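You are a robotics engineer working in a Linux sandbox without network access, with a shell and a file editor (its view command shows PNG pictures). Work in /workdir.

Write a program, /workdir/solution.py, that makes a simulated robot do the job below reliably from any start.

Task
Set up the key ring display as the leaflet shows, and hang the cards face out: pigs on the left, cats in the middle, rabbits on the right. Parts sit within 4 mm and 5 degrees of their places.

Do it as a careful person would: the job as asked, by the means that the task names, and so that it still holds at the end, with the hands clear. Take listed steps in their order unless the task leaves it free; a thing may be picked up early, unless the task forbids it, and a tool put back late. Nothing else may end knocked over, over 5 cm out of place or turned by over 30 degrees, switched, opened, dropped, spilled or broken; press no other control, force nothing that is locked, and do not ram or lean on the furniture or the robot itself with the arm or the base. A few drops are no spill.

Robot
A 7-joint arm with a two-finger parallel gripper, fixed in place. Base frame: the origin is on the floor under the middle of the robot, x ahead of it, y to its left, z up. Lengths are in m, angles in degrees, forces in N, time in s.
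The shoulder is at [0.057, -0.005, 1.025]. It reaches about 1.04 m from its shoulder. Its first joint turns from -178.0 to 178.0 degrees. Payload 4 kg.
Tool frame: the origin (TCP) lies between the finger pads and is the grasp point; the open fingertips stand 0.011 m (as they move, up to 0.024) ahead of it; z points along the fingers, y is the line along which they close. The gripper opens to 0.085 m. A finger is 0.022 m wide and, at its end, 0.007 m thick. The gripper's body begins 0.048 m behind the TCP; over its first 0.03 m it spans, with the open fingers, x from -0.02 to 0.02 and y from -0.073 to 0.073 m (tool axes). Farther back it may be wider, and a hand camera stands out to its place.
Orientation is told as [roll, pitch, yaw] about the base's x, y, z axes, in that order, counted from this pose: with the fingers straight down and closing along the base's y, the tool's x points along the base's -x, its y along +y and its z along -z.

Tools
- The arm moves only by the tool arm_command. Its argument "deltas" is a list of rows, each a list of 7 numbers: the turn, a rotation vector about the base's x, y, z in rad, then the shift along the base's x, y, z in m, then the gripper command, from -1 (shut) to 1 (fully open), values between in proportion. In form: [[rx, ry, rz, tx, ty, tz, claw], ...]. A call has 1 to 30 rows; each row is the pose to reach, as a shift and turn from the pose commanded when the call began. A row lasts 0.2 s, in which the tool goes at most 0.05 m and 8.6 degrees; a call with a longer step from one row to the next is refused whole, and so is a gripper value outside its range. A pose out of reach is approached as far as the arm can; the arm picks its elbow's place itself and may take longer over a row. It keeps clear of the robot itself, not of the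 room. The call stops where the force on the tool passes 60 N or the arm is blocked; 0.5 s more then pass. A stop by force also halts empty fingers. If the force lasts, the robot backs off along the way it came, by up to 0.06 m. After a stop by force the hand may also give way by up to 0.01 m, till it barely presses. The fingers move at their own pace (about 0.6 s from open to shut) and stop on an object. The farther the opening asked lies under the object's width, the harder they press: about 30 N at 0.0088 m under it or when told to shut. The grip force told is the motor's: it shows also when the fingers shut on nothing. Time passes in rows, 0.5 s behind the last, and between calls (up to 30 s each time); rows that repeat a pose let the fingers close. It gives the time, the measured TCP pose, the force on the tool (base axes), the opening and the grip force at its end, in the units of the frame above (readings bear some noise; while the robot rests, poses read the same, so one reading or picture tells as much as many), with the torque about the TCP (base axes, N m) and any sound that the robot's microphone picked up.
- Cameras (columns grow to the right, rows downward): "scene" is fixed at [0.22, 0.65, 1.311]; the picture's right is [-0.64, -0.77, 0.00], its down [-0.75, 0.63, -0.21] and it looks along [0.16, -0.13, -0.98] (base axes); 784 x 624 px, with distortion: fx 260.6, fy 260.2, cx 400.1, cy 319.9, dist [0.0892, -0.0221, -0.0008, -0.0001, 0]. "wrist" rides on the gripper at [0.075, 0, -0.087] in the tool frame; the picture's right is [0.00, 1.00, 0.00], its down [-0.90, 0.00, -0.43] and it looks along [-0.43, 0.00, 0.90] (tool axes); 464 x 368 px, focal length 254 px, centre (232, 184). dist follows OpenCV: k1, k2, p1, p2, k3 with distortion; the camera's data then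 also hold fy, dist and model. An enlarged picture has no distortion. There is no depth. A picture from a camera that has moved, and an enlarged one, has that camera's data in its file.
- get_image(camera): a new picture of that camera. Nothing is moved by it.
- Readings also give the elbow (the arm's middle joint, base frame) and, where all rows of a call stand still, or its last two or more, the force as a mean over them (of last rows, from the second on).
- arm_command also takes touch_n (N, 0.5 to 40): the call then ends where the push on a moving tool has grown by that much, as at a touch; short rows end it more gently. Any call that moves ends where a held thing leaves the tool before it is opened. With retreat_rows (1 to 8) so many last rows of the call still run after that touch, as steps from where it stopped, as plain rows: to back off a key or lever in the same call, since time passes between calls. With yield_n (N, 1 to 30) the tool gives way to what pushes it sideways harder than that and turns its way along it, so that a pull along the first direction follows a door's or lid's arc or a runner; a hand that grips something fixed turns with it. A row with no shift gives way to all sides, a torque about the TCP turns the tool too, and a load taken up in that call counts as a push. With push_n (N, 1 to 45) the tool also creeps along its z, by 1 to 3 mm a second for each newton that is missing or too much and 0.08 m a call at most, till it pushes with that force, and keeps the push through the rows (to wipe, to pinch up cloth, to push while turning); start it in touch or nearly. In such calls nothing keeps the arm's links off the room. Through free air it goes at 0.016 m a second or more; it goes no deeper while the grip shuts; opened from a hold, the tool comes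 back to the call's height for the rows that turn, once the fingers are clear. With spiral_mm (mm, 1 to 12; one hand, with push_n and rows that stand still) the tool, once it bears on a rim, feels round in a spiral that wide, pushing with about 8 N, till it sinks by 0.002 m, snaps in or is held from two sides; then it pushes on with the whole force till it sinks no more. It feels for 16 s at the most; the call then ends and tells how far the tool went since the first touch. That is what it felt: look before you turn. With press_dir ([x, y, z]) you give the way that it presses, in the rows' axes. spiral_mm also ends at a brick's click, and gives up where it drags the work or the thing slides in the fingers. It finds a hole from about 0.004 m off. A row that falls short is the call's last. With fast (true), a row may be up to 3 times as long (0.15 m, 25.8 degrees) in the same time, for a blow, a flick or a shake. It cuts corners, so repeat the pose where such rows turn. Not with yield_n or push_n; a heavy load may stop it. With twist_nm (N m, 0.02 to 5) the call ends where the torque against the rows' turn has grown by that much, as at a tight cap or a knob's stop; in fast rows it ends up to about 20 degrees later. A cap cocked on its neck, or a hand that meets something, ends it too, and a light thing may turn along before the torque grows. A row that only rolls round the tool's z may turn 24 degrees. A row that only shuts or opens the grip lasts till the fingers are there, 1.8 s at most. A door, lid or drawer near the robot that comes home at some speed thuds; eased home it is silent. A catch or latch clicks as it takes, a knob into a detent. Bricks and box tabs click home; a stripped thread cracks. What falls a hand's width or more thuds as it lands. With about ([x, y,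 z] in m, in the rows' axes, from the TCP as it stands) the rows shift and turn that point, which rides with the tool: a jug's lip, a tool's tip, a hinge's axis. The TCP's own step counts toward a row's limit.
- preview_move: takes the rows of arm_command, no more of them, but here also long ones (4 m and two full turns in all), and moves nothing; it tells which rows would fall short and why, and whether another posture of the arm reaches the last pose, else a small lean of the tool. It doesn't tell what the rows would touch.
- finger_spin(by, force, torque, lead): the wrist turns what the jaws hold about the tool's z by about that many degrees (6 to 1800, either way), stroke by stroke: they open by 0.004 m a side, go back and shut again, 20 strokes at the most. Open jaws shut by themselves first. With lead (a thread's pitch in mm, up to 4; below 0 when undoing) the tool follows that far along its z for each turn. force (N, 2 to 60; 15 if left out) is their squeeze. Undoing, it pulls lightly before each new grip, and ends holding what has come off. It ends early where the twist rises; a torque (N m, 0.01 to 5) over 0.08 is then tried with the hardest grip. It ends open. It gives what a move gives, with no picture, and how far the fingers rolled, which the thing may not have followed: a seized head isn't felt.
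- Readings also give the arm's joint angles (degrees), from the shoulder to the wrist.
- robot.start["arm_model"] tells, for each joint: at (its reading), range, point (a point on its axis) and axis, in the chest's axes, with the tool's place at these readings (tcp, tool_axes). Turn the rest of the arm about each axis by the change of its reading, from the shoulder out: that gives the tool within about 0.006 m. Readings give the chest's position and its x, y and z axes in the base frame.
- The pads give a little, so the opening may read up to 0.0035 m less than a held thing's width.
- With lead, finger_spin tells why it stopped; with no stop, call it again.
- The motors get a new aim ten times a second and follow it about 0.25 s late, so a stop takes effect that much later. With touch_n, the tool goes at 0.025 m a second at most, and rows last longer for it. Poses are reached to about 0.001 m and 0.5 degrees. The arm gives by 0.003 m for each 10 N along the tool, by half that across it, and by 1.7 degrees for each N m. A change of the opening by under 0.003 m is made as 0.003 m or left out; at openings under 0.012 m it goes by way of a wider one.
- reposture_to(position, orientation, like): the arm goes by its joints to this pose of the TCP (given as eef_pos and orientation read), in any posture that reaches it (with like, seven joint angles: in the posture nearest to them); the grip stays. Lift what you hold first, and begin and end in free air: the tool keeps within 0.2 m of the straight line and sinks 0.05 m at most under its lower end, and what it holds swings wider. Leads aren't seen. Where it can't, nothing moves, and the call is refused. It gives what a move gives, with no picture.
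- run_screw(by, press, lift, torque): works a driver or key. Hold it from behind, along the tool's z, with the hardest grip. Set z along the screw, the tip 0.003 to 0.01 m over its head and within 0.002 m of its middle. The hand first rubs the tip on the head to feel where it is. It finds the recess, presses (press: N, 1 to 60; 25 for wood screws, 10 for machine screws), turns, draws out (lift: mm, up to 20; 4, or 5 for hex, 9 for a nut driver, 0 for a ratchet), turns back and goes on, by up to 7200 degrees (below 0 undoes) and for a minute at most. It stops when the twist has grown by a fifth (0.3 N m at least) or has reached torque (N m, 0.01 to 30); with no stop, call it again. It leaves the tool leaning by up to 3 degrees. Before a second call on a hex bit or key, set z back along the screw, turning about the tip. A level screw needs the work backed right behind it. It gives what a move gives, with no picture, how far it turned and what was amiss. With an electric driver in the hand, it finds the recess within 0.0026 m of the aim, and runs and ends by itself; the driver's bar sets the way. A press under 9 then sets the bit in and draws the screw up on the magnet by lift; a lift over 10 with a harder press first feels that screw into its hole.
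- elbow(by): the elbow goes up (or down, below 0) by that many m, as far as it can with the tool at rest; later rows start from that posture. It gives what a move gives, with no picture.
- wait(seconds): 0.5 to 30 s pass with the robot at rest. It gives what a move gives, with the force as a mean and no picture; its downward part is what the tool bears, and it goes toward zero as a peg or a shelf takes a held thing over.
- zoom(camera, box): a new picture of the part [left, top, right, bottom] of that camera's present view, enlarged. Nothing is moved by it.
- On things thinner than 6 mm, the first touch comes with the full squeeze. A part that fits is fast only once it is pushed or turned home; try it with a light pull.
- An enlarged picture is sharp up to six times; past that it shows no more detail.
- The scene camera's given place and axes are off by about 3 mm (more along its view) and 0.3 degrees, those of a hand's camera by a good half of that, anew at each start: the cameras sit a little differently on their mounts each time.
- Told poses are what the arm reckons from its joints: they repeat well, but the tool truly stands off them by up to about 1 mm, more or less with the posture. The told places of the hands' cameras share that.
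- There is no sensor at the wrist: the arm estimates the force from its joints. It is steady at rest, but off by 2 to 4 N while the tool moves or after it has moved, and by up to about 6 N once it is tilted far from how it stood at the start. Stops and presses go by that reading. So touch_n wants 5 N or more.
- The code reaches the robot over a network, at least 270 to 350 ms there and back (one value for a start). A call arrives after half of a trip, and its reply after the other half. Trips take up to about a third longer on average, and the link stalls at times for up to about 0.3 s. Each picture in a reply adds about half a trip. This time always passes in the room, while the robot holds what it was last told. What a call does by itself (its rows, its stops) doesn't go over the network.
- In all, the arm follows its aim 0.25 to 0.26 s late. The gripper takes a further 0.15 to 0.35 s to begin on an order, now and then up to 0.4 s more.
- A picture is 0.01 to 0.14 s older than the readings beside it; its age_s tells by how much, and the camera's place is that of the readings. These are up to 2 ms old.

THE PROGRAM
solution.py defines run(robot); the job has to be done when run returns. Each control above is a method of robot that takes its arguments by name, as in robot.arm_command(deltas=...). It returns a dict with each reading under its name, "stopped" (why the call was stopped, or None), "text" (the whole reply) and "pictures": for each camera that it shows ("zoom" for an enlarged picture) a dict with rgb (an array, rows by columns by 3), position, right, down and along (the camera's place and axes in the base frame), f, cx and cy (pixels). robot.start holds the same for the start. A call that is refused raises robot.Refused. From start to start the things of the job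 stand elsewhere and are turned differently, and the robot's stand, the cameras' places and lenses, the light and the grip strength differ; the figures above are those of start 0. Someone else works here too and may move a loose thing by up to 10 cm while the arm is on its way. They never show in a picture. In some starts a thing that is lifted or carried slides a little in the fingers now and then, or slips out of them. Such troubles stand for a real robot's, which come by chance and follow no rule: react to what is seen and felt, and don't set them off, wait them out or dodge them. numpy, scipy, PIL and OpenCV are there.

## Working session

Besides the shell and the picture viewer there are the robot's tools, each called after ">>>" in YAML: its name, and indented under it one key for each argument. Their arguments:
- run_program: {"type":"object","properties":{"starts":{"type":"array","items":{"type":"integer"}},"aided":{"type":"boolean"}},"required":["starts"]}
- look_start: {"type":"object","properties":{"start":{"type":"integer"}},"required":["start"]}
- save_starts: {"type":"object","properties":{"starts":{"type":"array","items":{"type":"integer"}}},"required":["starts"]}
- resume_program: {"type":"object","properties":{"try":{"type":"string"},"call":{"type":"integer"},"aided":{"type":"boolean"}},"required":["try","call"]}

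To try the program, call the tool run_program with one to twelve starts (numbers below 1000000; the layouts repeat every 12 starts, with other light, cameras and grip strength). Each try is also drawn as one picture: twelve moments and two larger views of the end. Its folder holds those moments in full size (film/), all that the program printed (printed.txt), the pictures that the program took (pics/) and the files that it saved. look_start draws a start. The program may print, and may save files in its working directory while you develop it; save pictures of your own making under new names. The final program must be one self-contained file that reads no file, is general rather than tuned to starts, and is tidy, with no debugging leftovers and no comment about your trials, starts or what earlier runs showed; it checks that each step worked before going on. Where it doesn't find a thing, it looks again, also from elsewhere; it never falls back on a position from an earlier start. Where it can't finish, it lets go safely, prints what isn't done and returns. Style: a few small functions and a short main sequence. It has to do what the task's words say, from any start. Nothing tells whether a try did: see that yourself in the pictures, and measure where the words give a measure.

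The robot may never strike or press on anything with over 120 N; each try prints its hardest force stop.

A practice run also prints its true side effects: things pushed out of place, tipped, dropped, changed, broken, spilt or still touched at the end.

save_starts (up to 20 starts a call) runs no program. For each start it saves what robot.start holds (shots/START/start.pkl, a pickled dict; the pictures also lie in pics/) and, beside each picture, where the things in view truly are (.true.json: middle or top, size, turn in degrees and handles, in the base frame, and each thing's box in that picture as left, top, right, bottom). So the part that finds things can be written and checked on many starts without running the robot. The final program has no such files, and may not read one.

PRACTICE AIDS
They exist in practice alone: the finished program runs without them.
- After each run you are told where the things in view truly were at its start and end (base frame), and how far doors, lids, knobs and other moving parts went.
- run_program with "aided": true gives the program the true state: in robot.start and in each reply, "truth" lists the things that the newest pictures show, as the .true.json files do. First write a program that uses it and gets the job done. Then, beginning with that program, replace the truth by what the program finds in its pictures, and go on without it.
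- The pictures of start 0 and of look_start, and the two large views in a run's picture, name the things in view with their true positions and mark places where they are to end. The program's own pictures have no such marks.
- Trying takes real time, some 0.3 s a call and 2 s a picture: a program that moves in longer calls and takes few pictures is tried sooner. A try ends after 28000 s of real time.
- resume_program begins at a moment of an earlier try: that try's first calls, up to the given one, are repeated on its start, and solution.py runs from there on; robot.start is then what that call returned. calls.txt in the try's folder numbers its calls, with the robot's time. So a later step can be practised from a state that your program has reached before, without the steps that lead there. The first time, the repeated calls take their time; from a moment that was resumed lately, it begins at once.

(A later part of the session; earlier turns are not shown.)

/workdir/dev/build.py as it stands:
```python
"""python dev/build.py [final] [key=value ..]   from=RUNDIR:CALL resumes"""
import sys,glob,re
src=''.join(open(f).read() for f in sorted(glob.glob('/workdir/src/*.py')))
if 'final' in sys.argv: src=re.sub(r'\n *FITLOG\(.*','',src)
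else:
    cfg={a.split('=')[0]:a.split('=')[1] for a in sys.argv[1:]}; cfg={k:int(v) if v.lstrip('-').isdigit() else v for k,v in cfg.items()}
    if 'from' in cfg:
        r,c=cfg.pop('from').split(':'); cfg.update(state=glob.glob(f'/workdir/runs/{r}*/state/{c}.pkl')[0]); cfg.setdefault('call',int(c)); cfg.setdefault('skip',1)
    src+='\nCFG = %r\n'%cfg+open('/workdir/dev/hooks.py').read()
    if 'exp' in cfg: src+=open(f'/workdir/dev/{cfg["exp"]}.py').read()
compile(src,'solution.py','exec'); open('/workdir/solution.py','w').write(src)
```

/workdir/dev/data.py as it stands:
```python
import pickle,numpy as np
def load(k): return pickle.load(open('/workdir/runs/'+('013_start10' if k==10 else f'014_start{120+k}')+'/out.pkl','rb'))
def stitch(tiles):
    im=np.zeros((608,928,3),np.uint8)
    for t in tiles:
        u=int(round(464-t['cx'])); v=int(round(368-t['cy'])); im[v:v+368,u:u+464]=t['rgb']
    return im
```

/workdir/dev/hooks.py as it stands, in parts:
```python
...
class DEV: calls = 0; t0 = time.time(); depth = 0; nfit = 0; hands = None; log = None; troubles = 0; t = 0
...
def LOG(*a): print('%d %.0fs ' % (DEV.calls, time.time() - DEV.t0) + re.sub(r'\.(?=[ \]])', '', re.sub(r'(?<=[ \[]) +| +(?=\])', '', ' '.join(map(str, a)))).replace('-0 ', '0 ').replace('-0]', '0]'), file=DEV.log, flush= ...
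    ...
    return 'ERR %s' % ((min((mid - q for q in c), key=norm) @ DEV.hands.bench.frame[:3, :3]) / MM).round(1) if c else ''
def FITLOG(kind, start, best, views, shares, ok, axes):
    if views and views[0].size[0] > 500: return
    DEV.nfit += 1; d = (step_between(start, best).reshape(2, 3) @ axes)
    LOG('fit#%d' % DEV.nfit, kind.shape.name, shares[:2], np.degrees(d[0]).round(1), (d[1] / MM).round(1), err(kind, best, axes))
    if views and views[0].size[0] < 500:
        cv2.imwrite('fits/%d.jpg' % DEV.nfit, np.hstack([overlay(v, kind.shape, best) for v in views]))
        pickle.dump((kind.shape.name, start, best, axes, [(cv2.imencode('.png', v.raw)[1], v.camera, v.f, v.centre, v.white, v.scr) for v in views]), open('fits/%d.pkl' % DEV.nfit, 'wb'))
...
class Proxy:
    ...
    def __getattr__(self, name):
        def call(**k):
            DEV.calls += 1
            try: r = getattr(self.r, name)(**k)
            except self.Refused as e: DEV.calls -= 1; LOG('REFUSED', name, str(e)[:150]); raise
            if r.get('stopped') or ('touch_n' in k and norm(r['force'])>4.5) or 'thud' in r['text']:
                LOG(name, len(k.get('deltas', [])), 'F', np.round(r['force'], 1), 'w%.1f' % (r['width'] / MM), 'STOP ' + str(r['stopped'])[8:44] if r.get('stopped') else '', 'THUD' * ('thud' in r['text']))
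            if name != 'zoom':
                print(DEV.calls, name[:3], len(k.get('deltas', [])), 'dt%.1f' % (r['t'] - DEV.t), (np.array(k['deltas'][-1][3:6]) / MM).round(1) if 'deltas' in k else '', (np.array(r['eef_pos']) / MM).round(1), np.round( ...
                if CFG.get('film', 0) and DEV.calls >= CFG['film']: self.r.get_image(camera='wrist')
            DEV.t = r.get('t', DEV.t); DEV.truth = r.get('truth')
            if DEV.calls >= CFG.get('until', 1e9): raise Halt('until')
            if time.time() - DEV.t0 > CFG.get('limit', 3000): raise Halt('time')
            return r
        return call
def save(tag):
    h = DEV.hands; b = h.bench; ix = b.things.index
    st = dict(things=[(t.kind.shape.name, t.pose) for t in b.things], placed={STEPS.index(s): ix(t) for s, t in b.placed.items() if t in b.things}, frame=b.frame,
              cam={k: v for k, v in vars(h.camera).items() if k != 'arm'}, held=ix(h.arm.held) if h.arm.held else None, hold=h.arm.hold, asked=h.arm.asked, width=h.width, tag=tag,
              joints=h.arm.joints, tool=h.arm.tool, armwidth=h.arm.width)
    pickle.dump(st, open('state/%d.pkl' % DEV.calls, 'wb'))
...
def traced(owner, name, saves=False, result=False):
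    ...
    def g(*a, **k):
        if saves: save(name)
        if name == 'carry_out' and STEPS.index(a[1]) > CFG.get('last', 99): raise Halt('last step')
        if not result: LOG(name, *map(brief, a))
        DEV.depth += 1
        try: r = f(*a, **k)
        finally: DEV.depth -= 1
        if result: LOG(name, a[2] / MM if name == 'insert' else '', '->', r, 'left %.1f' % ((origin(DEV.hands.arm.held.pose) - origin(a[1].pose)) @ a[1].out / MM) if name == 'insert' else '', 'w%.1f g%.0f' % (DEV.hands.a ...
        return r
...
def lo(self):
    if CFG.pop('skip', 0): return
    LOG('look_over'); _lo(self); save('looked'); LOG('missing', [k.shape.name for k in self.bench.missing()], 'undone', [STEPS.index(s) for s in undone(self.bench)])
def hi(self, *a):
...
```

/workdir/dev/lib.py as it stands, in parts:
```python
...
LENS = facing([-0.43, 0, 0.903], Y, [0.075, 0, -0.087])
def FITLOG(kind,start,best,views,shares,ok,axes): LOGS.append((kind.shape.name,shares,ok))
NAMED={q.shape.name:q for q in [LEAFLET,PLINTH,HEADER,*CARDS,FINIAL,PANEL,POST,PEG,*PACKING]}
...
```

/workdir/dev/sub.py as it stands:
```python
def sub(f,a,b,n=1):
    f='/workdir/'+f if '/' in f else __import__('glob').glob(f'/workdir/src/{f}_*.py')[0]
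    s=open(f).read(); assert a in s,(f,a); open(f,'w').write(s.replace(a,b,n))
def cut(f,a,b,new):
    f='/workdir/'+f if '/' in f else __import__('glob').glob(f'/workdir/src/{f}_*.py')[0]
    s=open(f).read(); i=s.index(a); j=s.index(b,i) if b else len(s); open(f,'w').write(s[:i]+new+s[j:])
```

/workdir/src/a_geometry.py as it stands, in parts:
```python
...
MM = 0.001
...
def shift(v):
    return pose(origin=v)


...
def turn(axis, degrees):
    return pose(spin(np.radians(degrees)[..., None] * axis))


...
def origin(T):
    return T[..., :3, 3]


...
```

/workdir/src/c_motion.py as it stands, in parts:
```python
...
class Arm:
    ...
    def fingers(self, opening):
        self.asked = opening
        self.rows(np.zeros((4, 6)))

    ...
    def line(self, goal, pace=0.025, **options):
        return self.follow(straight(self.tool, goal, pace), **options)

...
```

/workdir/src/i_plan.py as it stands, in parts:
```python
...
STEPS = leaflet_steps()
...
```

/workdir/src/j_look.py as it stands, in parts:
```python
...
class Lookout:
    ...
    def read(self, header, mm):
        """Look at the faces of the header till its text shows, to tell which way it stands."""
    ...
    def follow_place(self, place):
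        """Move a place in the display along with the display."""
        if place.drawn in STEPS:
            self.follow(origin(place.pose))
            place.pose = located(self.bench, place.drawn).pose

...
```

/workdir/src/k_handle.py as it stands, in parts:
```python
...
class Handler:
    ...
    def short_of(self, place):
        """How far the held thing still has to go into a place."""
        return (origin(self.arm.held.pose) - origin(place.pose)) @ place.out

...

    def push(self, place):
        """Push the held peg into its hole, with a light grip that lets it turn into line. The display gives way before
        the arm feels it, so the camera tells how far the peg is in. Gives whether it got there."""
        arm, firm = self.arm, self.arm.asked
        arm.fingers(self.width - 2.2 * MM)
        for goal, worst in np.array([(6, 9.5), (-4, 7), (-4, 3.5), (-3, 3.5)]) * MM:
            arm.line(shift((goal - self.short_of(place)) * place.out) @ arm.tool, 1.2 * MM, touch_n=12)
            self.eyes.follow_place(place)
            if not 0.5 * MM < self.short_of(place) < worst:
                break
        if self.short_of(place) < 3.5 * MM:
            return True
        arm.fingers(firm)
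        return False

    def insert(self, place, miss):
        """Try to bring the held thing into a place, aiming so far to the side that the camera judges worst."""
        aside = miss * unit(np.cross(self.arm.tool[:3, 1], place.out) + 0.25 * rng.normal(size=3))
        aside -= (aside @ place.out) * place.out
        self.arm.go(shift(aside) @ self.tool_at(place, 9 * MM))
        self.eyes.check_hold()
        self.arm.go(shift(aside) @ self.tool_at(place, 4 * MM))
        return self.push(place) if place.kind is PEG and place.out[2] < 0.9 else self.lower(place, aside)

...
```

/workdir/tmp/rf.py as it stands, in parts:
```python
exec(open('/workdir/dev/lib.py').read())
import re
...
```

```bash
cd /workdir; cat runs/036_start5/log.txt | cut -c1-110 | grep -v "fit#.*\(card\|peg\)"
```

```text
583 0s carry_out step15 peg
583 2s pick peg[208 -116 32] x[1 0 0] z[0 0 1] grip8@[1 0 16] z[0.7 0 -0.7] x[-0.7 0 -0.7] 
592 11s grasp -> True w8.1 g27
594 14s put step15 peg[-4 78 187] x[1 0 0] z[0 -1 0.2] 
599 21s fit#7 plinth [0.81 0.74] [-0.3 -0.1 -0.5] [2.4 -0.6 3.1] ERR [-0.8 0.1 -0.7]
604 27s fit#8 panel [0.8 0.8] [0.4 -0.4 -0.1] [-0.4 0.1 1.4] ERR [-1.3 -0.6 0.7]
611 34s fit#10 plinth [0.78 0.64] [-0.1 -0.1 -0.2] [0.5 -0.3 -0.1] ERR [-1.1 0.6 -0.8]
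611 34s fit#11 plinth [0.78 0.64] [0.2 0.2 -0.1] [1.1 0 -0.1] ERR [-1.1 0.6 -0.8]
613 40s fit#12 plinth [0.75 0.63] [-0.9 1.2 0.1] [-0.3 -0.4 0.6] ERR [-1.5 0.3 -0.1]
613 40s fit#13 plinth [0.75 0.62] [-0.9 0.7 -0.2] [-3.4 0.1 -0.1] ERR [-1.5 0.5 -0.2]
613 40s fit#14 plinth [0.75 0.63] [-1.7 1.8 -2] [0.3 5.9 -2.7] ERR [-1.5 0.4 -0.2]
613 40s insert 0.0 -> True left -0.4 
616 44s fit#15 plinth [0.8 0.63] [-0.2 0.1 -0.1] [-3.3 -3.2 -0.7] ERR [-1 0.2 -0.6]
617 45s carry_out step16 peg
617 46s pick peg[207 -62 32] x[1 0 0] z[0 0 1] grip8@[1 0 16] z[0.7 0 -0.7] x[-0.7 0 -0.7] 
625 54s grasp -> True w8.1 g27
627 57s put step16 peg[60 78 187] x[1 0 0] z[0 -1 0.2] 
631 62s fit#21 plinth [0.81 0.72] [-0.3 0 0.2] [-0.4 -0.8 -0.6] ERR [-1.1 0 -1.2]
635 68s fit#22 panel [0.73 0.81] [0.3 -1 -0.3] [0 0.1 1.2] ERR [-0.4 0.3 0.3]
635 68s fit#23 panel [0.77 0.8] [0 -2.8 0.7] [-1.8 1.3 1.6] ERR [-0.1 0.1 0.7]
635 68s fit#24 panel [0.77 0.76] [1 -1.4 -0.5] [0.4 1.7 -0.3] ERR [0 0 0.8]
641 75s fit#26 plinth [0.75 0.58] [-0.1 -0.2 -0.1] [1.1 -0.1 0.2] ERR [-0.9 1.2 -0.7]
641 75s fit#27 plinth [0.75 0.58] [0.1 0.4 0.4] [-1.2 -1.8 0] ERR [-0.9 1.2 -0.6]
641 75s fit#28 plinth [0.75 0.58] [-2.4 -0.6 -1.4] [-1.6 0.1 -1.3] ERR [-0.9 1.2 -0.7]
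643 80s fit#29 plinth [0.68 0.6] [-1.2 0.7 -0.1] [0.8 -0.6 0.7] ERR [-0.5 1.2 0.2]
643 80s fit#30 plinth [0.68 0.59] [-0.8 0.5 0.4] [-0.5 -4 -0.7] ERR [-0.7 1 0.3]
643 81s fit#31 plinth [0.68 0.58] [1.4 1.2 0.7] [0.3 -6 -0.3] ERR [-0.7 1 0.2]
643 81s insert 0.0 -> True left -0.3 
646 85s fit#32 plinth [0.77 0.72] [-0.2 -0.1 0] [-2.7 -3.7 -1.5] ERR [-0.8 0.8 -0.7]
646 85s fit#33 plinth [0.78 0.72] [-0.6 -0.2 -0.2] [-5.7 -1.7 -0.7] ERR [-0.8 0.7 -0.8]
646 85s fit#34 plinth [0.76 0.72] [0.3 1.9 -1.3] [-5.2 -3.6 -5.9] ERR [-0.8 0.7 -0.7]
647 86s carry_out step17 pink card
647 88s pick pink card[292 166 3] x[0.3 1 0] z[-1 0.3 0] grip46@[0 -1 20] z[0 1 -0.3] x[0 0.3 1] 
657 100s grasp -> True w46.1 g14
659 105s put rest pink card[-100 -104 1] x[0 -1 0] z[1 0 0] 
660 112s REFUSED reposture_to it found no way there; nothing moved
661 113s REFUSED reposture_to it found no way there; nothing moved
662 114s REFUSED reposture_to it found no way there; nothing moved
668 121s insert 0.0 -> True left 0.2 
670 123s inspect pink card[-100 -104 1] x[0 -1 0] z[1 0 0] 
672 125s pick pink card[-99 -104 1] x[0 -1 0] z[1 0 0] grip46@[0 -6 6] z[0 0.7 -0.7] x[0 0.7 0.7] 
680 134s grasp -> True w46.1 g16
682 137s put step17 pink card[-64 77 162] x[1 0 0] z[0 -0.1 1] 
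683 139s REFUSED reposture_to it found no way there; nothing moved
687 143s fit#46 plinth [0.79 0.53] [-0.1 0.1 0.3] [-2.8 0.6 -0.9] ERR [-3.8 -0.5 -1.4]
697 153s insert 0.0 -> True left -0.1 
700 156s fit#49 plinth [0.81 0.51] [-0.1 0.1 0.1] [-0.3 -0.3 0.2] ERR [-3.8 -0.5 -1.2]
701 157s carry_out step18 yellow card
701 159s pick yellow card[355 132 21] x[1 0 0] z[0 -0.9 0.4] grip46@[0 0 22] z[0 -0.7 -0.7] x[0 0.7 -0.7] 
707 167s pick yellow card[351 137 17] x[1 0 0] z[0 -0.9 0.3] grip46@[0 0 -20] z[0 -0.7 -0.7] x[0 -0.7 0.7] 
716 178s grasp -> True w46.1 g16
718 182s put rest yellow card[-100 -104 36] x[0 -1 0] z[0.3 0 1] 
727 197s insert 0.0 -> True left -0.8 
729 200s inspect yellow card[-74 -104 0] x[0 -1 0] z[1 0 0] 
732 204s pick yellow card[-73 -105 1] x[0 -1 0] z[1 0 0] grip46@[0 -6 20] z[0 0.7 -0.7] x[0 0.7 0.7] 
741 212s grasp -> True w46.1 g15
743 214s put step18 yellow card[-5 75 161] x[1 0 0] z[0 -0.1 1] 
748 221s fit#62 plinth [0.82 0.35] [-0.2 0.1 -0.1] [-0.3 -0.5 -0.3] ERR [-3.7 -0.6 -1.5]
758 232s insert 0.0 -> True left -0.1 
761 235s fit#65 plinth [0.82 0.6] [-0.1 0.1 0] [-0.2 -0.4 0.5] ERR [-3.7 -0.5 -0.9]
762 236s carry_out step19 blue card
762 236s pick blue card[294 38 44] x[1 0 0] z[0 -0.1 1] grip46@[0 -5 20] z[0 0.5 -0.9] x[0 0.9 0.5] 
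763 237s REFUSED reposture_to it found no way there; nothing moved
764 238s REFUSED reposture_to it found no way there; nothing moved
764 238s REFUSED reposture_to it found no way there; nothing moved
772 246s grasp -> True w46.1 g16
774 248s put step19 blue card[58 74 161] x[1 0 0] z[0 -0.1 1] 
774 249s REFUSED reposture_to it found no way there; nothing moved
778 255s fit#71 plinth [0.84 0.58] [-0.2 -0.2 -0.2] [2.5 -1.3 -0.4] ERR [-1 0.8 -1.3]
788 267s insert 0.0 -> True left 0.5 
791 269s fit#74 plinth [0.73 0.7] [-0.2 -0.2 0] [0.5 -1 -0.5] ERR [-0.6 0.4 -1.6]
791 269s fit#75 plinth [0.73 0.7] [0 -0.3 0.8] [3.4 0.8 -0.6] ERR [-0.6 0.4 -1.6]
791 269s fit#76 plinth [0.73 0.7] [-1.1 -0.7 1.7] [-3.6 4.4 -1] ERR [-0.6 0.5 -1.6]
792 270s look_over
817 298s fit#78 plinth [0.76 0.48] [-0.1 0.1 0.2] [0.1 -0.8 -0.7] ERR [-0.6 0 -2]
817 298s fit#79 plinth [0.76 0.45] [-0.8 0.3 0.3] [0 -0.6 -0.4] ERR [-0.6 -0.1 -1.9]
817 298s fit#80 plinth [0.76 0.45] [1.8 -1.1 1.3] [-0.1 -3.8 -4.1] ERR [-0.6 -0.1 -1.9]
820 302s fit#82 plinth [0.82 0.6] [-0.2 0.3 -0.1] [-0.4 -0.5 1.4] ERR [-0.6 -0.2 -0.5]
824 307s fit#84 plinth [0.72 0.49] [-0.4 0.3 0] [-1.2 -0.1 0] ERR [-1.1 -0.4 -0.5]
824 307s fit#85 plinth [0.72 0.47] [-0.2 0.4 -0.8] [-2.2 2.8 -0.6] ERR [-1.1 -0.3 -0.6]
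824 307s fit#86 plinth [0.72 0.49] [-0.6 -0.5 1.8] [4.1 -3.4 -0.6] ERR [-1.1 -0.3 -0.5]
827 310s fit#88 plinth [0.77 0.4] [-0.4 0.3 0.1] [-0.9 -1.5 -0.7] ERR [-0.8 -0.8 -1.1]
827 310s fit#89 plinth [0.76 0.4] [-0.7 0.4 -0.7] [4.9 -1.2 -0.6] ERR [-0.8 -0.8 -1.2]
827 310s fit#90 plinth [0.77 0.4] [0.8 0.6 -3.5] [-2.4 -1.8 -2.3] ERR [-0.7 -0.9 -1.1]
830 314s fit#92 plinth [0.71 0.45] [-0.2 0.1 -0.1] [-0.9 -1.1 -0.3] ERR [-0.9 -0.9 -1.3]
830 314s fit#93 plinth [0.71 0.45] [-0.6 0.5 0.2] [0.5 -2 -1] ERR [-0.9 -0.9 -1.3]
830 314s fit#94 plinth [0.7 0.45] [-0.7 -0.7 1.2] [-12.5 5.1 -3.8] ERR [-0.9 -0.9 -1.3]
834 318s fit#96 plinth [0.74 0.75] [0 0.1 -0.1] [-0.2 -0.7 -0.4] ERR [-0.6 -1 -1.7]
834 318s fit#97 plinth [0.74 0.75] [-0.8 0 -0.8] [-0.6 -2.6 -0.6] ERR [-0.5 -1 -1.7]
834 318s fit#98 plinth [0.73 0.75] [-1.8 -0.8 0.8] [6.4 -7.2 -3.6] ERR [-0.5 -1 -1.7]
837 321s fit#100 plinth [0.74 0.81] [-0.1 -0.1 0] [-0.6 0.1 -0.1] ERR [-0.9 -1.2 -1.8]
837 321s fit#101 plinth [0.74 0.81] [-0.2 0.7 0] [0.1 -1.6 0.6] ERR [-0.9 -1.2 -1.8]
837 321s fit#102 plinth [0.7 0.82] [0.5 -0.4 1.8] [4.9 -5.1 4.5] ERR [0.8 -0.8 2.5]
841 326s fit#105 plinth [0.79 0.36] [0.2 -0.2 0.2] [1.2 1.8 0.2] ERR [-1.8 1.1 -1.6]
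845 331s fit#107 plinth [0.81 0.4] [0 0 -0.1] [0.7 -1.7 -0.1] ERR [-0.1 0.1 -1.7]
849 336s fit#110 plinth [0.74 0.38] [0.3 -0.3 0.1] [-0.6 0.9 0.7] ERR [-1.3 0.3 -1]
849 336s fit#111 plinth [0.7 0.41] [0.8 -0.7 0.7] [-1.4 7.8 -5.1] ERR [-3.5 5.9 -7.4]
849 336s fit#112 plinth [0.68 0.4] [-1 -3.7 -1] [7.7 4.1 -5.1] ERR [-2.7 6.4 -7]
852 340s fit#114 plinth [0.73 0.41] [-0.3 0 -0.2] [-0.8 -0.6 -0.1] ERR [-1.4 -1.1 -1.1]
852 340s fit#115 plinth [0.73 0.42] [-0.1 -0.4 -0.1] [-2.5 2.5 -0.1] ERR [-1.4 -0.2 -2.1]
852 340s fit#116 plinth [0.73 0.42] [0.8 -1 1.6] [0.6 2.7 -0.7] ERR [-1.4 -0.1 -2.1]
855 344s fit#119 plinth [0.76 0.44] [0 -0.3 0.1] [1.4 0.5 -0.9] ERR [-0.9 0.4 -2]
855 344s fit#120 plinth [0.76 0.47] [-0.3 -0.7 0.8] [-0.1 0.4 -1.2] ERR [-0.9 0.6 -2.2]
855 344s fit#121 plinth [0.76 0.47] [-1.4 -0.6 0.2] [0.7 6.3 -0.3] ERR [-1 0.7 -2.2]
859 348s fit#123 plinth [0.77 0.4] [0.3 -0.9 -0.3] [1.3 1.5 -0.6] ERR [-1.3 2.2 -2.9]
859 348s fit#124 plinth [0.77 0.4] [-0.1 -1.3 -0.8] [0 1 0.3] ERR [-1.3 2.3 -2.9]
859 348s fit#125 plinth [0.77 0.4] [-0.1 -0.4 -0.1] [-0.4 4.2 2.4] ERR [-1.2 2.3 -3]
865 355s fit#127 plinth [0.72 0.47] [-0.1 0.1 0.4] [0.8 -1.5 1.2] ERR [-0.1 0.7 -2.4]
865 355s fit#128 plinth [0.73 0.46] [-0.5 0.5 0.3] [1.9 -3.9 2.6] ERR [0 0.6 -1.9]
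865 355s fit#129 plinth [0.72 0.45] [-1.1 1.3 2.9] [2.1 -0.3 2] ERR [0.1 0.6 -1.8]
870 362s fit#133 plinth [0.69 0.55] [-0.2 -0.3 -0.3] [-0.4 -0.1 1] ERR [-0.5 0.5 -1.3]
870 362s fit#134 plinth [0.71 0.55] [-0.4 0.4 0.5] [0.9 -5.1 0.1] ERR [-0.5 0 -1.4]
870 362s fit#135 plinth [0.69 0.52] [0.7 -2.3 -0.4] [-4 -4.4 5.6] ERR [-0.5 1 -1.3]
873 366s fit#139 plinth [0.74 0.55] [-0.4 0.1 0.2] [-1.1 -1.1 -0.2] ERR [-0.9 -1 -1.6]
873 366s fit#140 plinth [0.74 0.55] [-0.5 0.1 0.2] [1 0 1.2] ERR [-0.9 -1 -1.6]
873 366s fit#141 plinth [0.74 0.55] [0.5 -0.1 0] [-3.3 -0.6 1.8] ERR [-0.9 -1 -1.6]
876 369s fit#145 plinth [0.68 0.59] [-0.4 0.1 0] [-1 0.2 0.1] ERR [-2.1 -1.1 -1.7]
876 369s fit#146 plinth [0.67 0.59] [-0.3 0.2 -0.5] [-1.3 1.3 -0.5] ERR [-2.1 -1.1 -1.6]
876 369s fit#147 plinth [0.68 0.59] [-2.5 1.4 2.1] [3.3 6.7 -2] ERR [-2.1 -1.2 -1.6]
880 374s fit#151 plinth [0.74 0.54] [-0.4 0.2 0.1] [0.5 -2.2 0.1] ERR [-0.4 -1.8 -1.7]
880 374s fit#152 plinth [0.74 0.52] [-0.7 0.3 -0.1] [1.6 -4.1 1.6] ERR [-0.4 -1.7 -1.7]
880 375s fit#153 plinth [0.74 0.52] [-0.2 -2.3 1.8] [-0.8 -0.9 6.1] ERR [-0.4 -1.8 -1.7]
881 375s fit#154 finial [0.92 0.92] [0 0 1.5] [0.8 -1.2 -0.3] 
884 382s fit#155 plinth [0.71 0.45] [-0.3 0.2 -0.1] [-0.7 -0.5 0] ERR [-1.1 -1.1 -1.5]
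884 382s fit#156 plinth [0.71 0.45] [0.5 0.2 0] [-1.3 -1.2 -0.8] ERR [-1.1 -1.2 -1.5]
884 382s fit#157 plinth [0.71 0.45] [0.7 -0.1 3.2] [-4.4 -2.3 -0.4] ERR [-1.1 -1.1 -1.5]
885 383s fit#158 finial [0.92 0.87] [0 0 2.2] [-1.5 -1.6 -0.3] 
887 385s fit#159 plinth [0.74 0.52] [-0.2 0.1 0] [-0.7 -0.9 0.7] ERR [-1.1 -0.9 -0.9]
887 385s fit#160 plinth [0.74 0.52] [-0.5 0.3 0.1] [0 -1.1 -0.3] ERR [-1.1 -0.9 -0.9]
887 386s fit#161 plinth [0.74 0.52] [-0.1 1.9 0.3] [-4.1 2.2 -0.2] ERR [-1.1 -0.9 -0.9]
888 387s fit#162 header [0.89 0.94] [0.1 -0.1 -0.2] [0 0.2 0] 
888 389s missing [] undone [11, 12, 13, 18, 19]
888 389s carry_out step11 pink card
888 391s free 
888 391s park yellow card[-3 67 73] x[1 0 0] z[0 0 1] 
888 393s pick yellow card[-3 67 73] x[1 0 0] z[0 0 1] grip46@[0 -5 6] z[0 0.5 -0.9] x[0 -0.9 -0.5] 
889 396s REFUSED reposture_to it found no way there; nothing moved
890 397s REFUSED reposture_to it found no way there; nothing moved
891 398s REFUSED reposture_to it found no way there; nothing moved
894 402s pick yellow card[-2 69 69] x[1 0 0] z[0 -0.1 1] grip46@[0 -3 6] z[0 0.7 -0.7] x[0 0.7 0.7] 
898 409s pick yellow card[-4 69 69] x[1 0 0] z[0 -0.1 1] grip46@[0 -4 -22] z[0 0.9 -0.5] x[0 0.5 0.9] 
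907 417s arm_command 4 F [-3 -0.6 1.3] w38.9 STOP in row 4: the held thing left the to 
907 417s grasp -> False w38.9 g0
909 419s TROUBLE Trouble('the yellow card could not be taken') ['carry_out', 'free', '<genexpr>', 'park', 'bri
909 419s END t 1721.0
```

```bash
cd /workdir; cat > dev/xcreep.py <<'E'

def _run(robot):
    for i in range(11):
        r = robot.get_image(camera='scene')
        rows = [t for t in r['truth'] if ('wooden peg' in t['name'] or 'card' in t['name']) and t['centre'][2] > 0.81]
        LOG('t %.0f' % r['t'], *['%s %s' % (t['name'][:3], (np.array(t['centre']) @ turn(Z, -45)[:3, :3] / MM).round(1)) for t in rows])
        for _ in range(1): robot.wait(seconds=30)
    LOG(rows[0])
E
python dev/build.py from=032:548 exp=xcreep
```

```text
(no output)
```

>>> resume_program:
  try: "032_start5"
  call: 548
  aided: true

```text
start 5: the program ran to its end; ended at 1037 s after 1 calls; force stops 0; side effects: none; picture: runs/037_start5/film.png
truly, at the start (base frame, m): display plinth middle [0.286, 0.607, 0.764], turned -52.0 degrees; grooved post middle [-0.094, 0.618, 0.764], turned 43.0 degrees; grooved post middle [-0.048, 0.665, 0.764], turned 43.0 degrees; peg panel middle [0.081, 0.804, 0.797], turned -44.0 degrees; dark wooden peg middle [0.308, 0.316, 0.78], turned -44.0 degrees; pig key ring card middle [0.528, 0.421, 0.756], turned 28.0 degrees; dark wooden peg middle [0.348, 0.278, 0.78], turned -44.0 degrees; cat key ring card middle [0.549, 0.351, 0.761], turned -44.0 degrees; dark wooden peg middle [0.387, 0.24, 0.78], turned -44.0 degrees; rabbit key ring card middle [0.427, 0.428, 0.792], turned -44.0 degrees; peg panel middle [0.043, 0.765, 0.797], turned -44.0 degrees; dark wooden peg middle [0.27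, 0.277, 0.78], turned -44.0 degrees; pig key ring card middle [0.596, 0.229, 0.744], turned 73.0 degrees; dark wooden peg middle [0.31, 0.239, 0.78], turned -44.0 degrees; cat key ring card middle [0.378, 0.378, 0.792], turned -44.0 degrees; dark wooden peg middle [0.35, 0.201, 0.78], turned -44.0 degrees
truly, at the end (base frame, m): display plinth middle [0.263, 0.567, 0.764], turned -45.0 degrees; grooved post middle [0.35, 0.499, 0.866], turned 135.0 degrees; grooved post middle [0.194, 0.654, 0.866], turned -44.0 degrees; peg panel middle [0.271, 0.577, 0.905], turned -45.0 degrees; dark wooden peg middle [0.308, 0.316, 0.78], turned -44.0 degrees; pig key ring card middle [0.528, 0.421, 0.756], turned 28.0 degrees; dark wooden peg middle [0.301, 0.519, 0.85], turned -42.0 degrees; cat key ring card middle [0.549, 0.351, 0.761], turned -44.0 degrees; dark wooden peg middle [0.387, 0.24, 0.78], turned -44.0 degrees; rabbit key ring card middle [0.293, 0.511, 0.822], turned -45.0 degrees; peg panel middle [0.271, 0.577, 0.821], turned -45.0 degrees; dark wooden peg middle [0.271, 0.277, 0.78], turned -44.0 degrees; pig key ring card middle [0.204, 0.597, 0.821], turned -44.0 degrees; dark wooden peg middle [0.257, 0.562, 0.85], turned -44.0 degrees; cat key ring card middle [0.248, 0.554, 0.822], turned -44.0 degrees; dark wooden peg middle [0.213, 0.606, 0.85], turned -45.0 degrees
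eef_pos']) / MM).round(1), np.round(r['orientation'], 1), 'q', np.round(r['joint angles']).astype(int), 'F', np.round(r['force'], 1), 'w%.1f' % (r['width'] / MM), r['stopped'] or '', file=DEV.log2, flush=True)
                                                                     ~^^^^^
KeyError: 't'

calls 549 real 2 troubles 0
```

```bash
cd /workdir; cat runs/037_start5/log.txt | cut -c1-400
```

```text
549 2s Traceback (most recent call last):
 File "solution.py", line 2076, in run
 try: _run(Proxy(robot))
 ~~~~^^^^^^^^^^^^^^
 File "solution.py", line 2083, in _run
 r = robot.get_image(camera='scene')
 File "solution.py", line 2018, in call
 print(DEV.calls, name[:3], len(k.get('deltas', [])), 'dt%.1f' % (r['t'] - DEV.t), (np.array(k['deltas'][-1][3:6]) / MM).round(1) if 'deltas' in k else '', (np.array(r['eef_pos']) / MM).round(1), np.round(r['orientation'], 1), 'q', np.round(r['joint angles']).astype(int), 'F', np.round(r['force'], 1), 'w%.1f' % (r['width'] / MM), r['stopped'] or '', file=DEV.log2, flush=True)
 ~^^^^^
KeyError: 't'

549 2s END t 0
```

```bash
cd /workdir; sed -i "s/if name != 'zoom':/if name not in ('zoom', 'get_image'):/" dev/hooks.py; cat > dev/xcreep.py <<'E'

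def TR(robot, tag=''):
    r = robot.get_image(camera='scene')
    rows = [t for t in r['truth'] if ('wooden peg' in t['name'] or 'card' in t['name']) and t['centre'][2] > 0.81]
    LOG(tag, 't %.0f' % DEV.t, *['%s %s' % (t['name'][:3], (np.array(t['centre']) @ turn(Z, -45)[:3, :3] / MM).round(1)[1:]) for t in rows])
    return rows
def _run(robot):
    for i in range(9):
        rows = TR(robot)
        for _ in range(2): robot.wait(seconds=30)
    LOG(rows[0])
E
python dev/build.py from=032:548 exp=xcreep
```

```text
(no output)
```

>>> resume_program:
  try: "032_start5"
  call: 548
  aided: true

```text
start 5: the program ran to its end; ended at 1596 s after 27 calls; force stops 0; side effects: none; picture: runs/038_start5/film.png
truly, at the start (base frame, m): display plinth middle [0.286, 0.607, 0.764], turned -52.0 degrees; grooved post middle [-0.094, 0.618, 0.764], turned 43.0 degrees; grooved post middle [-0.048, 0.665, 0.764], turned 43.0 degrees; peg panel middle [0.081, 0.804, 0.797], turned -44.0 degrees; dark wooden peg middle [0.308, 0.316, 0.78], turned -44.0 degrees; pig key ring card middle [0.528, 0.421, 0.756], turned 28.0 degrees; dark wooden peg middle [0.348, 0.278, 0.78], turned -44.0 degrees; cat key ring card middle [0.549, 0.351, 0.761], turned -44.0 degrees; dark wooden peg middle [0.387, 0.24, 0.78], turned -44.0 degrees; rabbit key ring card middle [0.427, 0.428, 0.792], turned -44.0 degrees; peg panel middle [0.043, 0.765, 0.797], turned -44.0 degrees; dark wooden peg middle [0.27, 0.277, 0.78], turned -44.0 degrees; pig key ring card middle [0.596, 0.229, 0.744], turned 73.0 degrees; dark wooden peg middle [0.31, 0.239, 0.78], turned -44.0 degrees; cat key ring card middle [0.378, 0.378, 0.792], turned -44.0 degrees; dark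 wooden peg middle [0.35, 0.201, 0.78], turned -44.0 degrees
truly, at the end (base frame, m): display plinth middle [0.263, 0.567, 0.764], turned -45.0 degrees; grooved post middle [0.35, 0.499, 0.866], turned 135.0 degrees; grooved post middle [0.194, 0.654, 0.866], turned -44.0 degrees; peg panel middle [0.271, 0.577, 0.905], turned -45.0 degrees; dark wooden peg middle [0.308, 0.316, 0.78], turned -44.0 degrees; pig key ring card middle [0.528, 0.421, 0.756], turned 28.0 degrees; dark wooden peg middle [0.301, 0.519, 0.85], turned -42.0 degrees; cat key ring card middle [0.549, 0.351, 0.761], turned -44.0 degrees; dark wooden peg middle [0.387, 0.24, 0.78], turned -44.0 degrees; rabbit key ring card middle [0.293, 0.511, 0.822], turned -45.0 degrees; peg panel middle [0.271, 0.577, 0.821], turned -45.0 degrees; dark wooden peg middle [0.271, 0.277, 0.78], turned -44.0 degrees; pig key ring card middle [0.204, 0.597, 0.821], turned -44.0 degrees; dark wooden peg middle [0.257, 0.562, 0.85], turned -44.0 degrees; cat key ring card middle [0.248, 0.554, 0.822], turned -44.0 degrees; dark wooden peg middle [0.213, 0.606, 0.85], turned -45.0 degrees
calls 575 real 187 troubles 0
```

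```bash
cd /workdir; cat runs/038_start5/log.txt | cut -c1-400
```

```text
549 2s  t 0 dar [579.8 850] rab [568.5 822] pig [566.4 821] dar [579.1 850] cat [567.1 822] dar [579.1 850]
552 22s  t 1098 dar [579.8 850] rab [568.5 822] pig [566.4 821] dar [579.1 850] cat [567.1 822] dar [579.1 850]
555 43s  t 1160 dar [579.8 850] rab [568.5 822] pig [566.4 821] dar [579.1 850] cat [567.1 822] dar [579.1 850]
558 63s  t 1222 dar [579.8 850] rab [568.5 822] pig [566.4 821] dar [579.1 850] cat [567.1 822] dar [579.1 850]
561 83s  t 1285 dar [579.8 850] rab [568.5 822] pig [566.4 821] dar [579.1 850] cat [567.1 822] dar [579.1 850]
564 104s  t 1347 dar [579.8 850] rab [568.5 822] pig [566.4 821] dar [579.1 850] cat [567.1 822] dar [579.1 850]
567 126s  t 1409 dar [579.8 850] rab [568.5 822] pig [566.4 821] dar [579.1 850] cat [567.1 822] dar [579.1 850]
570 147s  t 1471 dar [579.8 850] rab [568.5 822] pig [566.4 821] dar [579.1 850] cat [567.1 822] dar [579.1 850]
573 168s  t 1534 dar [579.8 850] rab [568.5 822] pig [566.4 821] dar [579.1 850] cat [567.1 822] dar [579.1 850]
575 187s {'name': 'dark wooden peg', 'centre': [0.301, 0.519, 0.85], 'size': [0.008, 0.008, 0.05], 'yaw': -42.0, 'tilt': 83, 'foot_top_z': [0.842, 0.858]}
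575 187s END t 1595.6
```

```bash
cd /workdir; export OMP_NUM_THREADS=1 OPENBLAS_NUM_THREADS=1; cat > tmp/e.py <<'E'
exec(open('/workdir/dev/sub.py').read())
cut('k','    def push(','    def insert(','''    def push(self, place):
        """Push the held peg into its hole, with a light grip that lets it turn into line. The display gives way before
        the arm feels it, and sheds its pegs if it rocks, so the camera watches each step. Gives whether the peg got there."""
        arm, firm, stood = self.arm, self.arm.asked, -np.inf
        arm.fingers(self.width - 2.2 * MM)
        for _ in range(16):
            self.eyes.follow_place(place)
            left, stands = self.short_of(place), origin(place.pose) @ place.out
            stood = max(stood, stands)
            FITLOG(None, 'push left %.1f yield %.1f' % (left / MM, (stood - stands) / MM), *[0] * 5)
            if left < -5 * MM or stood - stands > (0.9 if left < 3 * MM else 3) * MM:
                break
            arm.line(shift(-np.clip(left - 2.5 * MM, 1.2 * MM, 5 * MM) * place.out) @ arm.tool, 1.2 * MM, touch_n=12)
        if left < 3 * MM:
            return True
        arm.fingers(firm)
        return False

''')
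sub('dev/hooks.py','''def FITLOG(kind, start, best, views, shares, ok, axes):
''','''def FITLOG(kind, start, best, views, shares, ok, axes):
    if kind is None: return LOG(start)
''')
sub('dev/lib.py','''LOGS.append((kind.shape.name,shares,ok))''','''LOGS.append((kind and kind.shape.name,shares,ok))''')
sub('dev/hooks.py','''        if name == 'carry_out' and STEPS''','''        if name == 'carry_out' and STEPS.index(a[1]) > 8: pegs()
        if name == 'carry_out' and STEPS''')
sub('dev/hooks.py','''def save(tag):''','''def pegs():
    if not getattr(DEV, 'truth', None): return
    T = DEV.hands.arm.robot.r.get_image(camera='scene')['truth']; DEV.calls += 1
    P = [t for t in T if 'plinth' in t['name']][0]; R = turn(Z, P['yaw'])[:3, :3]
    rows = sorted(((t['centre'][2] > 0.9, ((np.array(t['centre']) - P['centre']) @ R / MM).round(1), t.get('tilt')) for t in T if 'wooden peg' in t['name'] and t['centre'][2] > 0.82), key=lambda r: (r[0], r[1][0]))
    LOG('PEGS', *['%s %s' % (r[1][1:], r[2]) for r in rows])
def save(tag):''')
sub('dev/hooks.py','''    LOG('look_over'); _lo''','''    len(self.bench.placed) > 8 and pegs(); LOG('look_over'); _lo''')
sub('dev/hooks.py','''        if saves: save(name)
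        if name == 'carry_out' and STEPS.index(a[1]) > 8: pegs()
''','''        if name == 'carry_out' and STEPS.index(a[1]) > 8: pegs()
        if saves: save(name)
''')
E
python tmp/e.py; python dev/build.py from=032:548 troubles=0 last=17
```

```text
(no output)
```

>>> resume_program:
  try: "032_start5"
  call: 548
  aided: true

```text
start 5: the program ran to its end; ended at 1336 s after 184 calls; force stops 0; side effects: none; picture: runs/039_start5/film.png
truly, at the start (base frame, m): display plinth middle [0.286, 0.607, 0.764], turned -52.0 degrees; grooved post middle [-0.094, 0.618, 0.764], turned 43.0 degrees; grooved post middle [-0.048, 0.665, 0.764], turned 43.0 degrees; peg panel middle [0.081, 0.804, 0.797], turned -44.0 degrees; dark wooden peg middle [0.308, 0.316, 0.78], turned -44.0 degrees; pig key ring card middle [0.528, 0.421, 0.756], turned 28.0 degrees; dark wooden peg middle [0.348, 0.278, 0.78], turned -44.0 degrees; cat key ring card middle [0.549, 0.351, 0.761], turned -44.0 degrees; dark wooden peg middle [0.387, 0.24, 0.78], turned -44.0 degrees; rabbit key ring card middle [0.427, 0.428, 0.792], turned -44.0 degrees; peg panel middle [0.043, 0.765, 0.797], turned -44.0 degrees; dark wooden peg middle [0.27, 0.277, 0.78], turned -44.0 degrees; pig key ring card middle [0.596, 0.229, 0.744], turned 73.0 degrees; dark wooden peg middle [0.31, 0.239, 0.78], turned -44.0 degrees; cat key ring card middle [0.378, 0.378, 0.792], turned -44.0 degrees; dark wooden peg middle [0.35, 0.201, 0.78], turned -44.0 degrees
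truly, at the end (base frame, m): display plinth middle [0.263, 0.567, 0.764], turned -45.0 degrees; grooved post middle [0.35, 0.499, 0.866], turned 135.0 degrees; grooved post middle [0.194, 0.654, 0.866], turned -45.0 degrees; peg panel middle [0.272, 0.577, 0.905], turned -45.0 degrees; dark wooden peg middle [0.301, 0.518, 0.935], turned -35.0 degrees; pig key ring card middle [0.206, 0.598, 0.905], turned -44.0 degrees; dark wooden peg middle [0.298, 0.516, 0.848], turned -46.0 degrees; cat key ring card middle [0.548, 0.354, 0.761], turned -41.0 degrees; dark wooden peg middle [0.213, 0.606, 0.934], turned -47.0 degrees; rabbit key ring card middle [0.29, 0.509, 0.819], turned -46.0 degrees; peg panel middle [0.272, 0.577, 0.821], turned -45.0 degrees; dark wooden peg middle [0.257, 0.562, 0.934], turned -41.0 degrees; pig key ring card middle [0.203, 0.596, 0.816], turned -44.0 degrees; dark wooden peg middle [0.254, 0.559, 0.847], turned -44.0 degrees; cat key ring card middle [0.247, 0.551, 0.818], turned -43.0 degrees; dark wooden peg middle [0.21, 0.603, 0.846], turned -45.0 degrees
halt last step
calls 731 real 228 troubles 0
```

```bash
cd /workdir; cat runs/039_start5/log.txt | cut -c1-150 | grep -v "fit#\|REFUSED\|grasp\|pick"
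```

```text
548 0s carry_out step14 peg
560 15s put step14 peg[-68 81 188] x[1 0 0] z[0 -1 0.2] 
575 31s push left 15.8 yield 0.0
577 33s push left 11.8 yield 0.3
579 36s push left 7.2 yield 0.3
581 39s push left 1.4 yield 0.0
583 41s push left 0.8 yield 0.1
584 43s arm_command 1 F [-2.6 -2.1 3.2] w8.1 
585 44s push left 0.5 yield 1.1
585 44s insert 0.0 -> True left 0.5 
590 50s PEGS [-8.5 86] 85 [-8.5 86] 85 [-7.8 86] 85 [-7.8 171] 81
590 50s carry_out step15 peg
602 65s put step15 peg[-4 78 186] x[1 0 0] z[0 -1 0.2] 
616 80s push left 17.5 yield 0.0
618 82s push left 12.4 yield 0.0
620 85s push left 7.7 yield 0.0
622 89s push left 2.8 yield 0.2
624 92s push left 1.3 yield 0.1
626 95s push left 0.3 yield 0.2
628 99s push left 0.4 yield 1.6
628 99s insert 0.0 -> True left 0.4 
633 105s PEGS [-9.2 85] 86 [-9.2 85] 86 [-8.5 85] 85 [-7.8 171] 82 [-7.8 170] 83
633 105s carry_out step16 peg
645 117s put step16 peg[60 78 186] x[1 0 0] z[0 -1 0.2] 
659 132s push left 17.6 yield 0.0
661 135s push left 12.6 yield 0.0
663 139s push left 7.5 yield 0.0
665 142s push left 2.6 yield 0.4
667 145s push left 1.7 yield 0.2
669 149s push left 0.3 yield 0.1
670 151s arm_command 2 F [-2.9 -2.1 3.2] w8.1 
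671 152s push left -0.4 yield 0.9
671 152s insert 0.0 -> True left -0.4 
676 159s PEGS [-10.6 85] 88 [-10.6 85] 87 [-9.2 85] 87 [-7.1 170] 83 [-7.8 170] 83 [-7.8 171] 81
676 159s carry_out step17 pink card
689 176s put rest pink card[-100 -104 1] x[0 -1 0] z[1 0 0] 
697 190s insert 0.0 -> True left 0.2 
699 192s inspect pink card[-100 -104 1] x[0 -1 0] z[1 0 0] 
711 205s put step17 pink card[-64 77 162] x[1 0 0] z[0 -0.1 1] 
726 223s arm_command 4 F [-2.9 -2 4.1] w46.1 
726 223s insert 0.0 -> True left -0.5 
731 228s PEGS [-12 82] 96 [-12 83] 93 [-11.3 84] 90 [-7.8 170] 85 [-7.8 170] 83 [-7.8 171] 81
731 228s END t 1334.5
```

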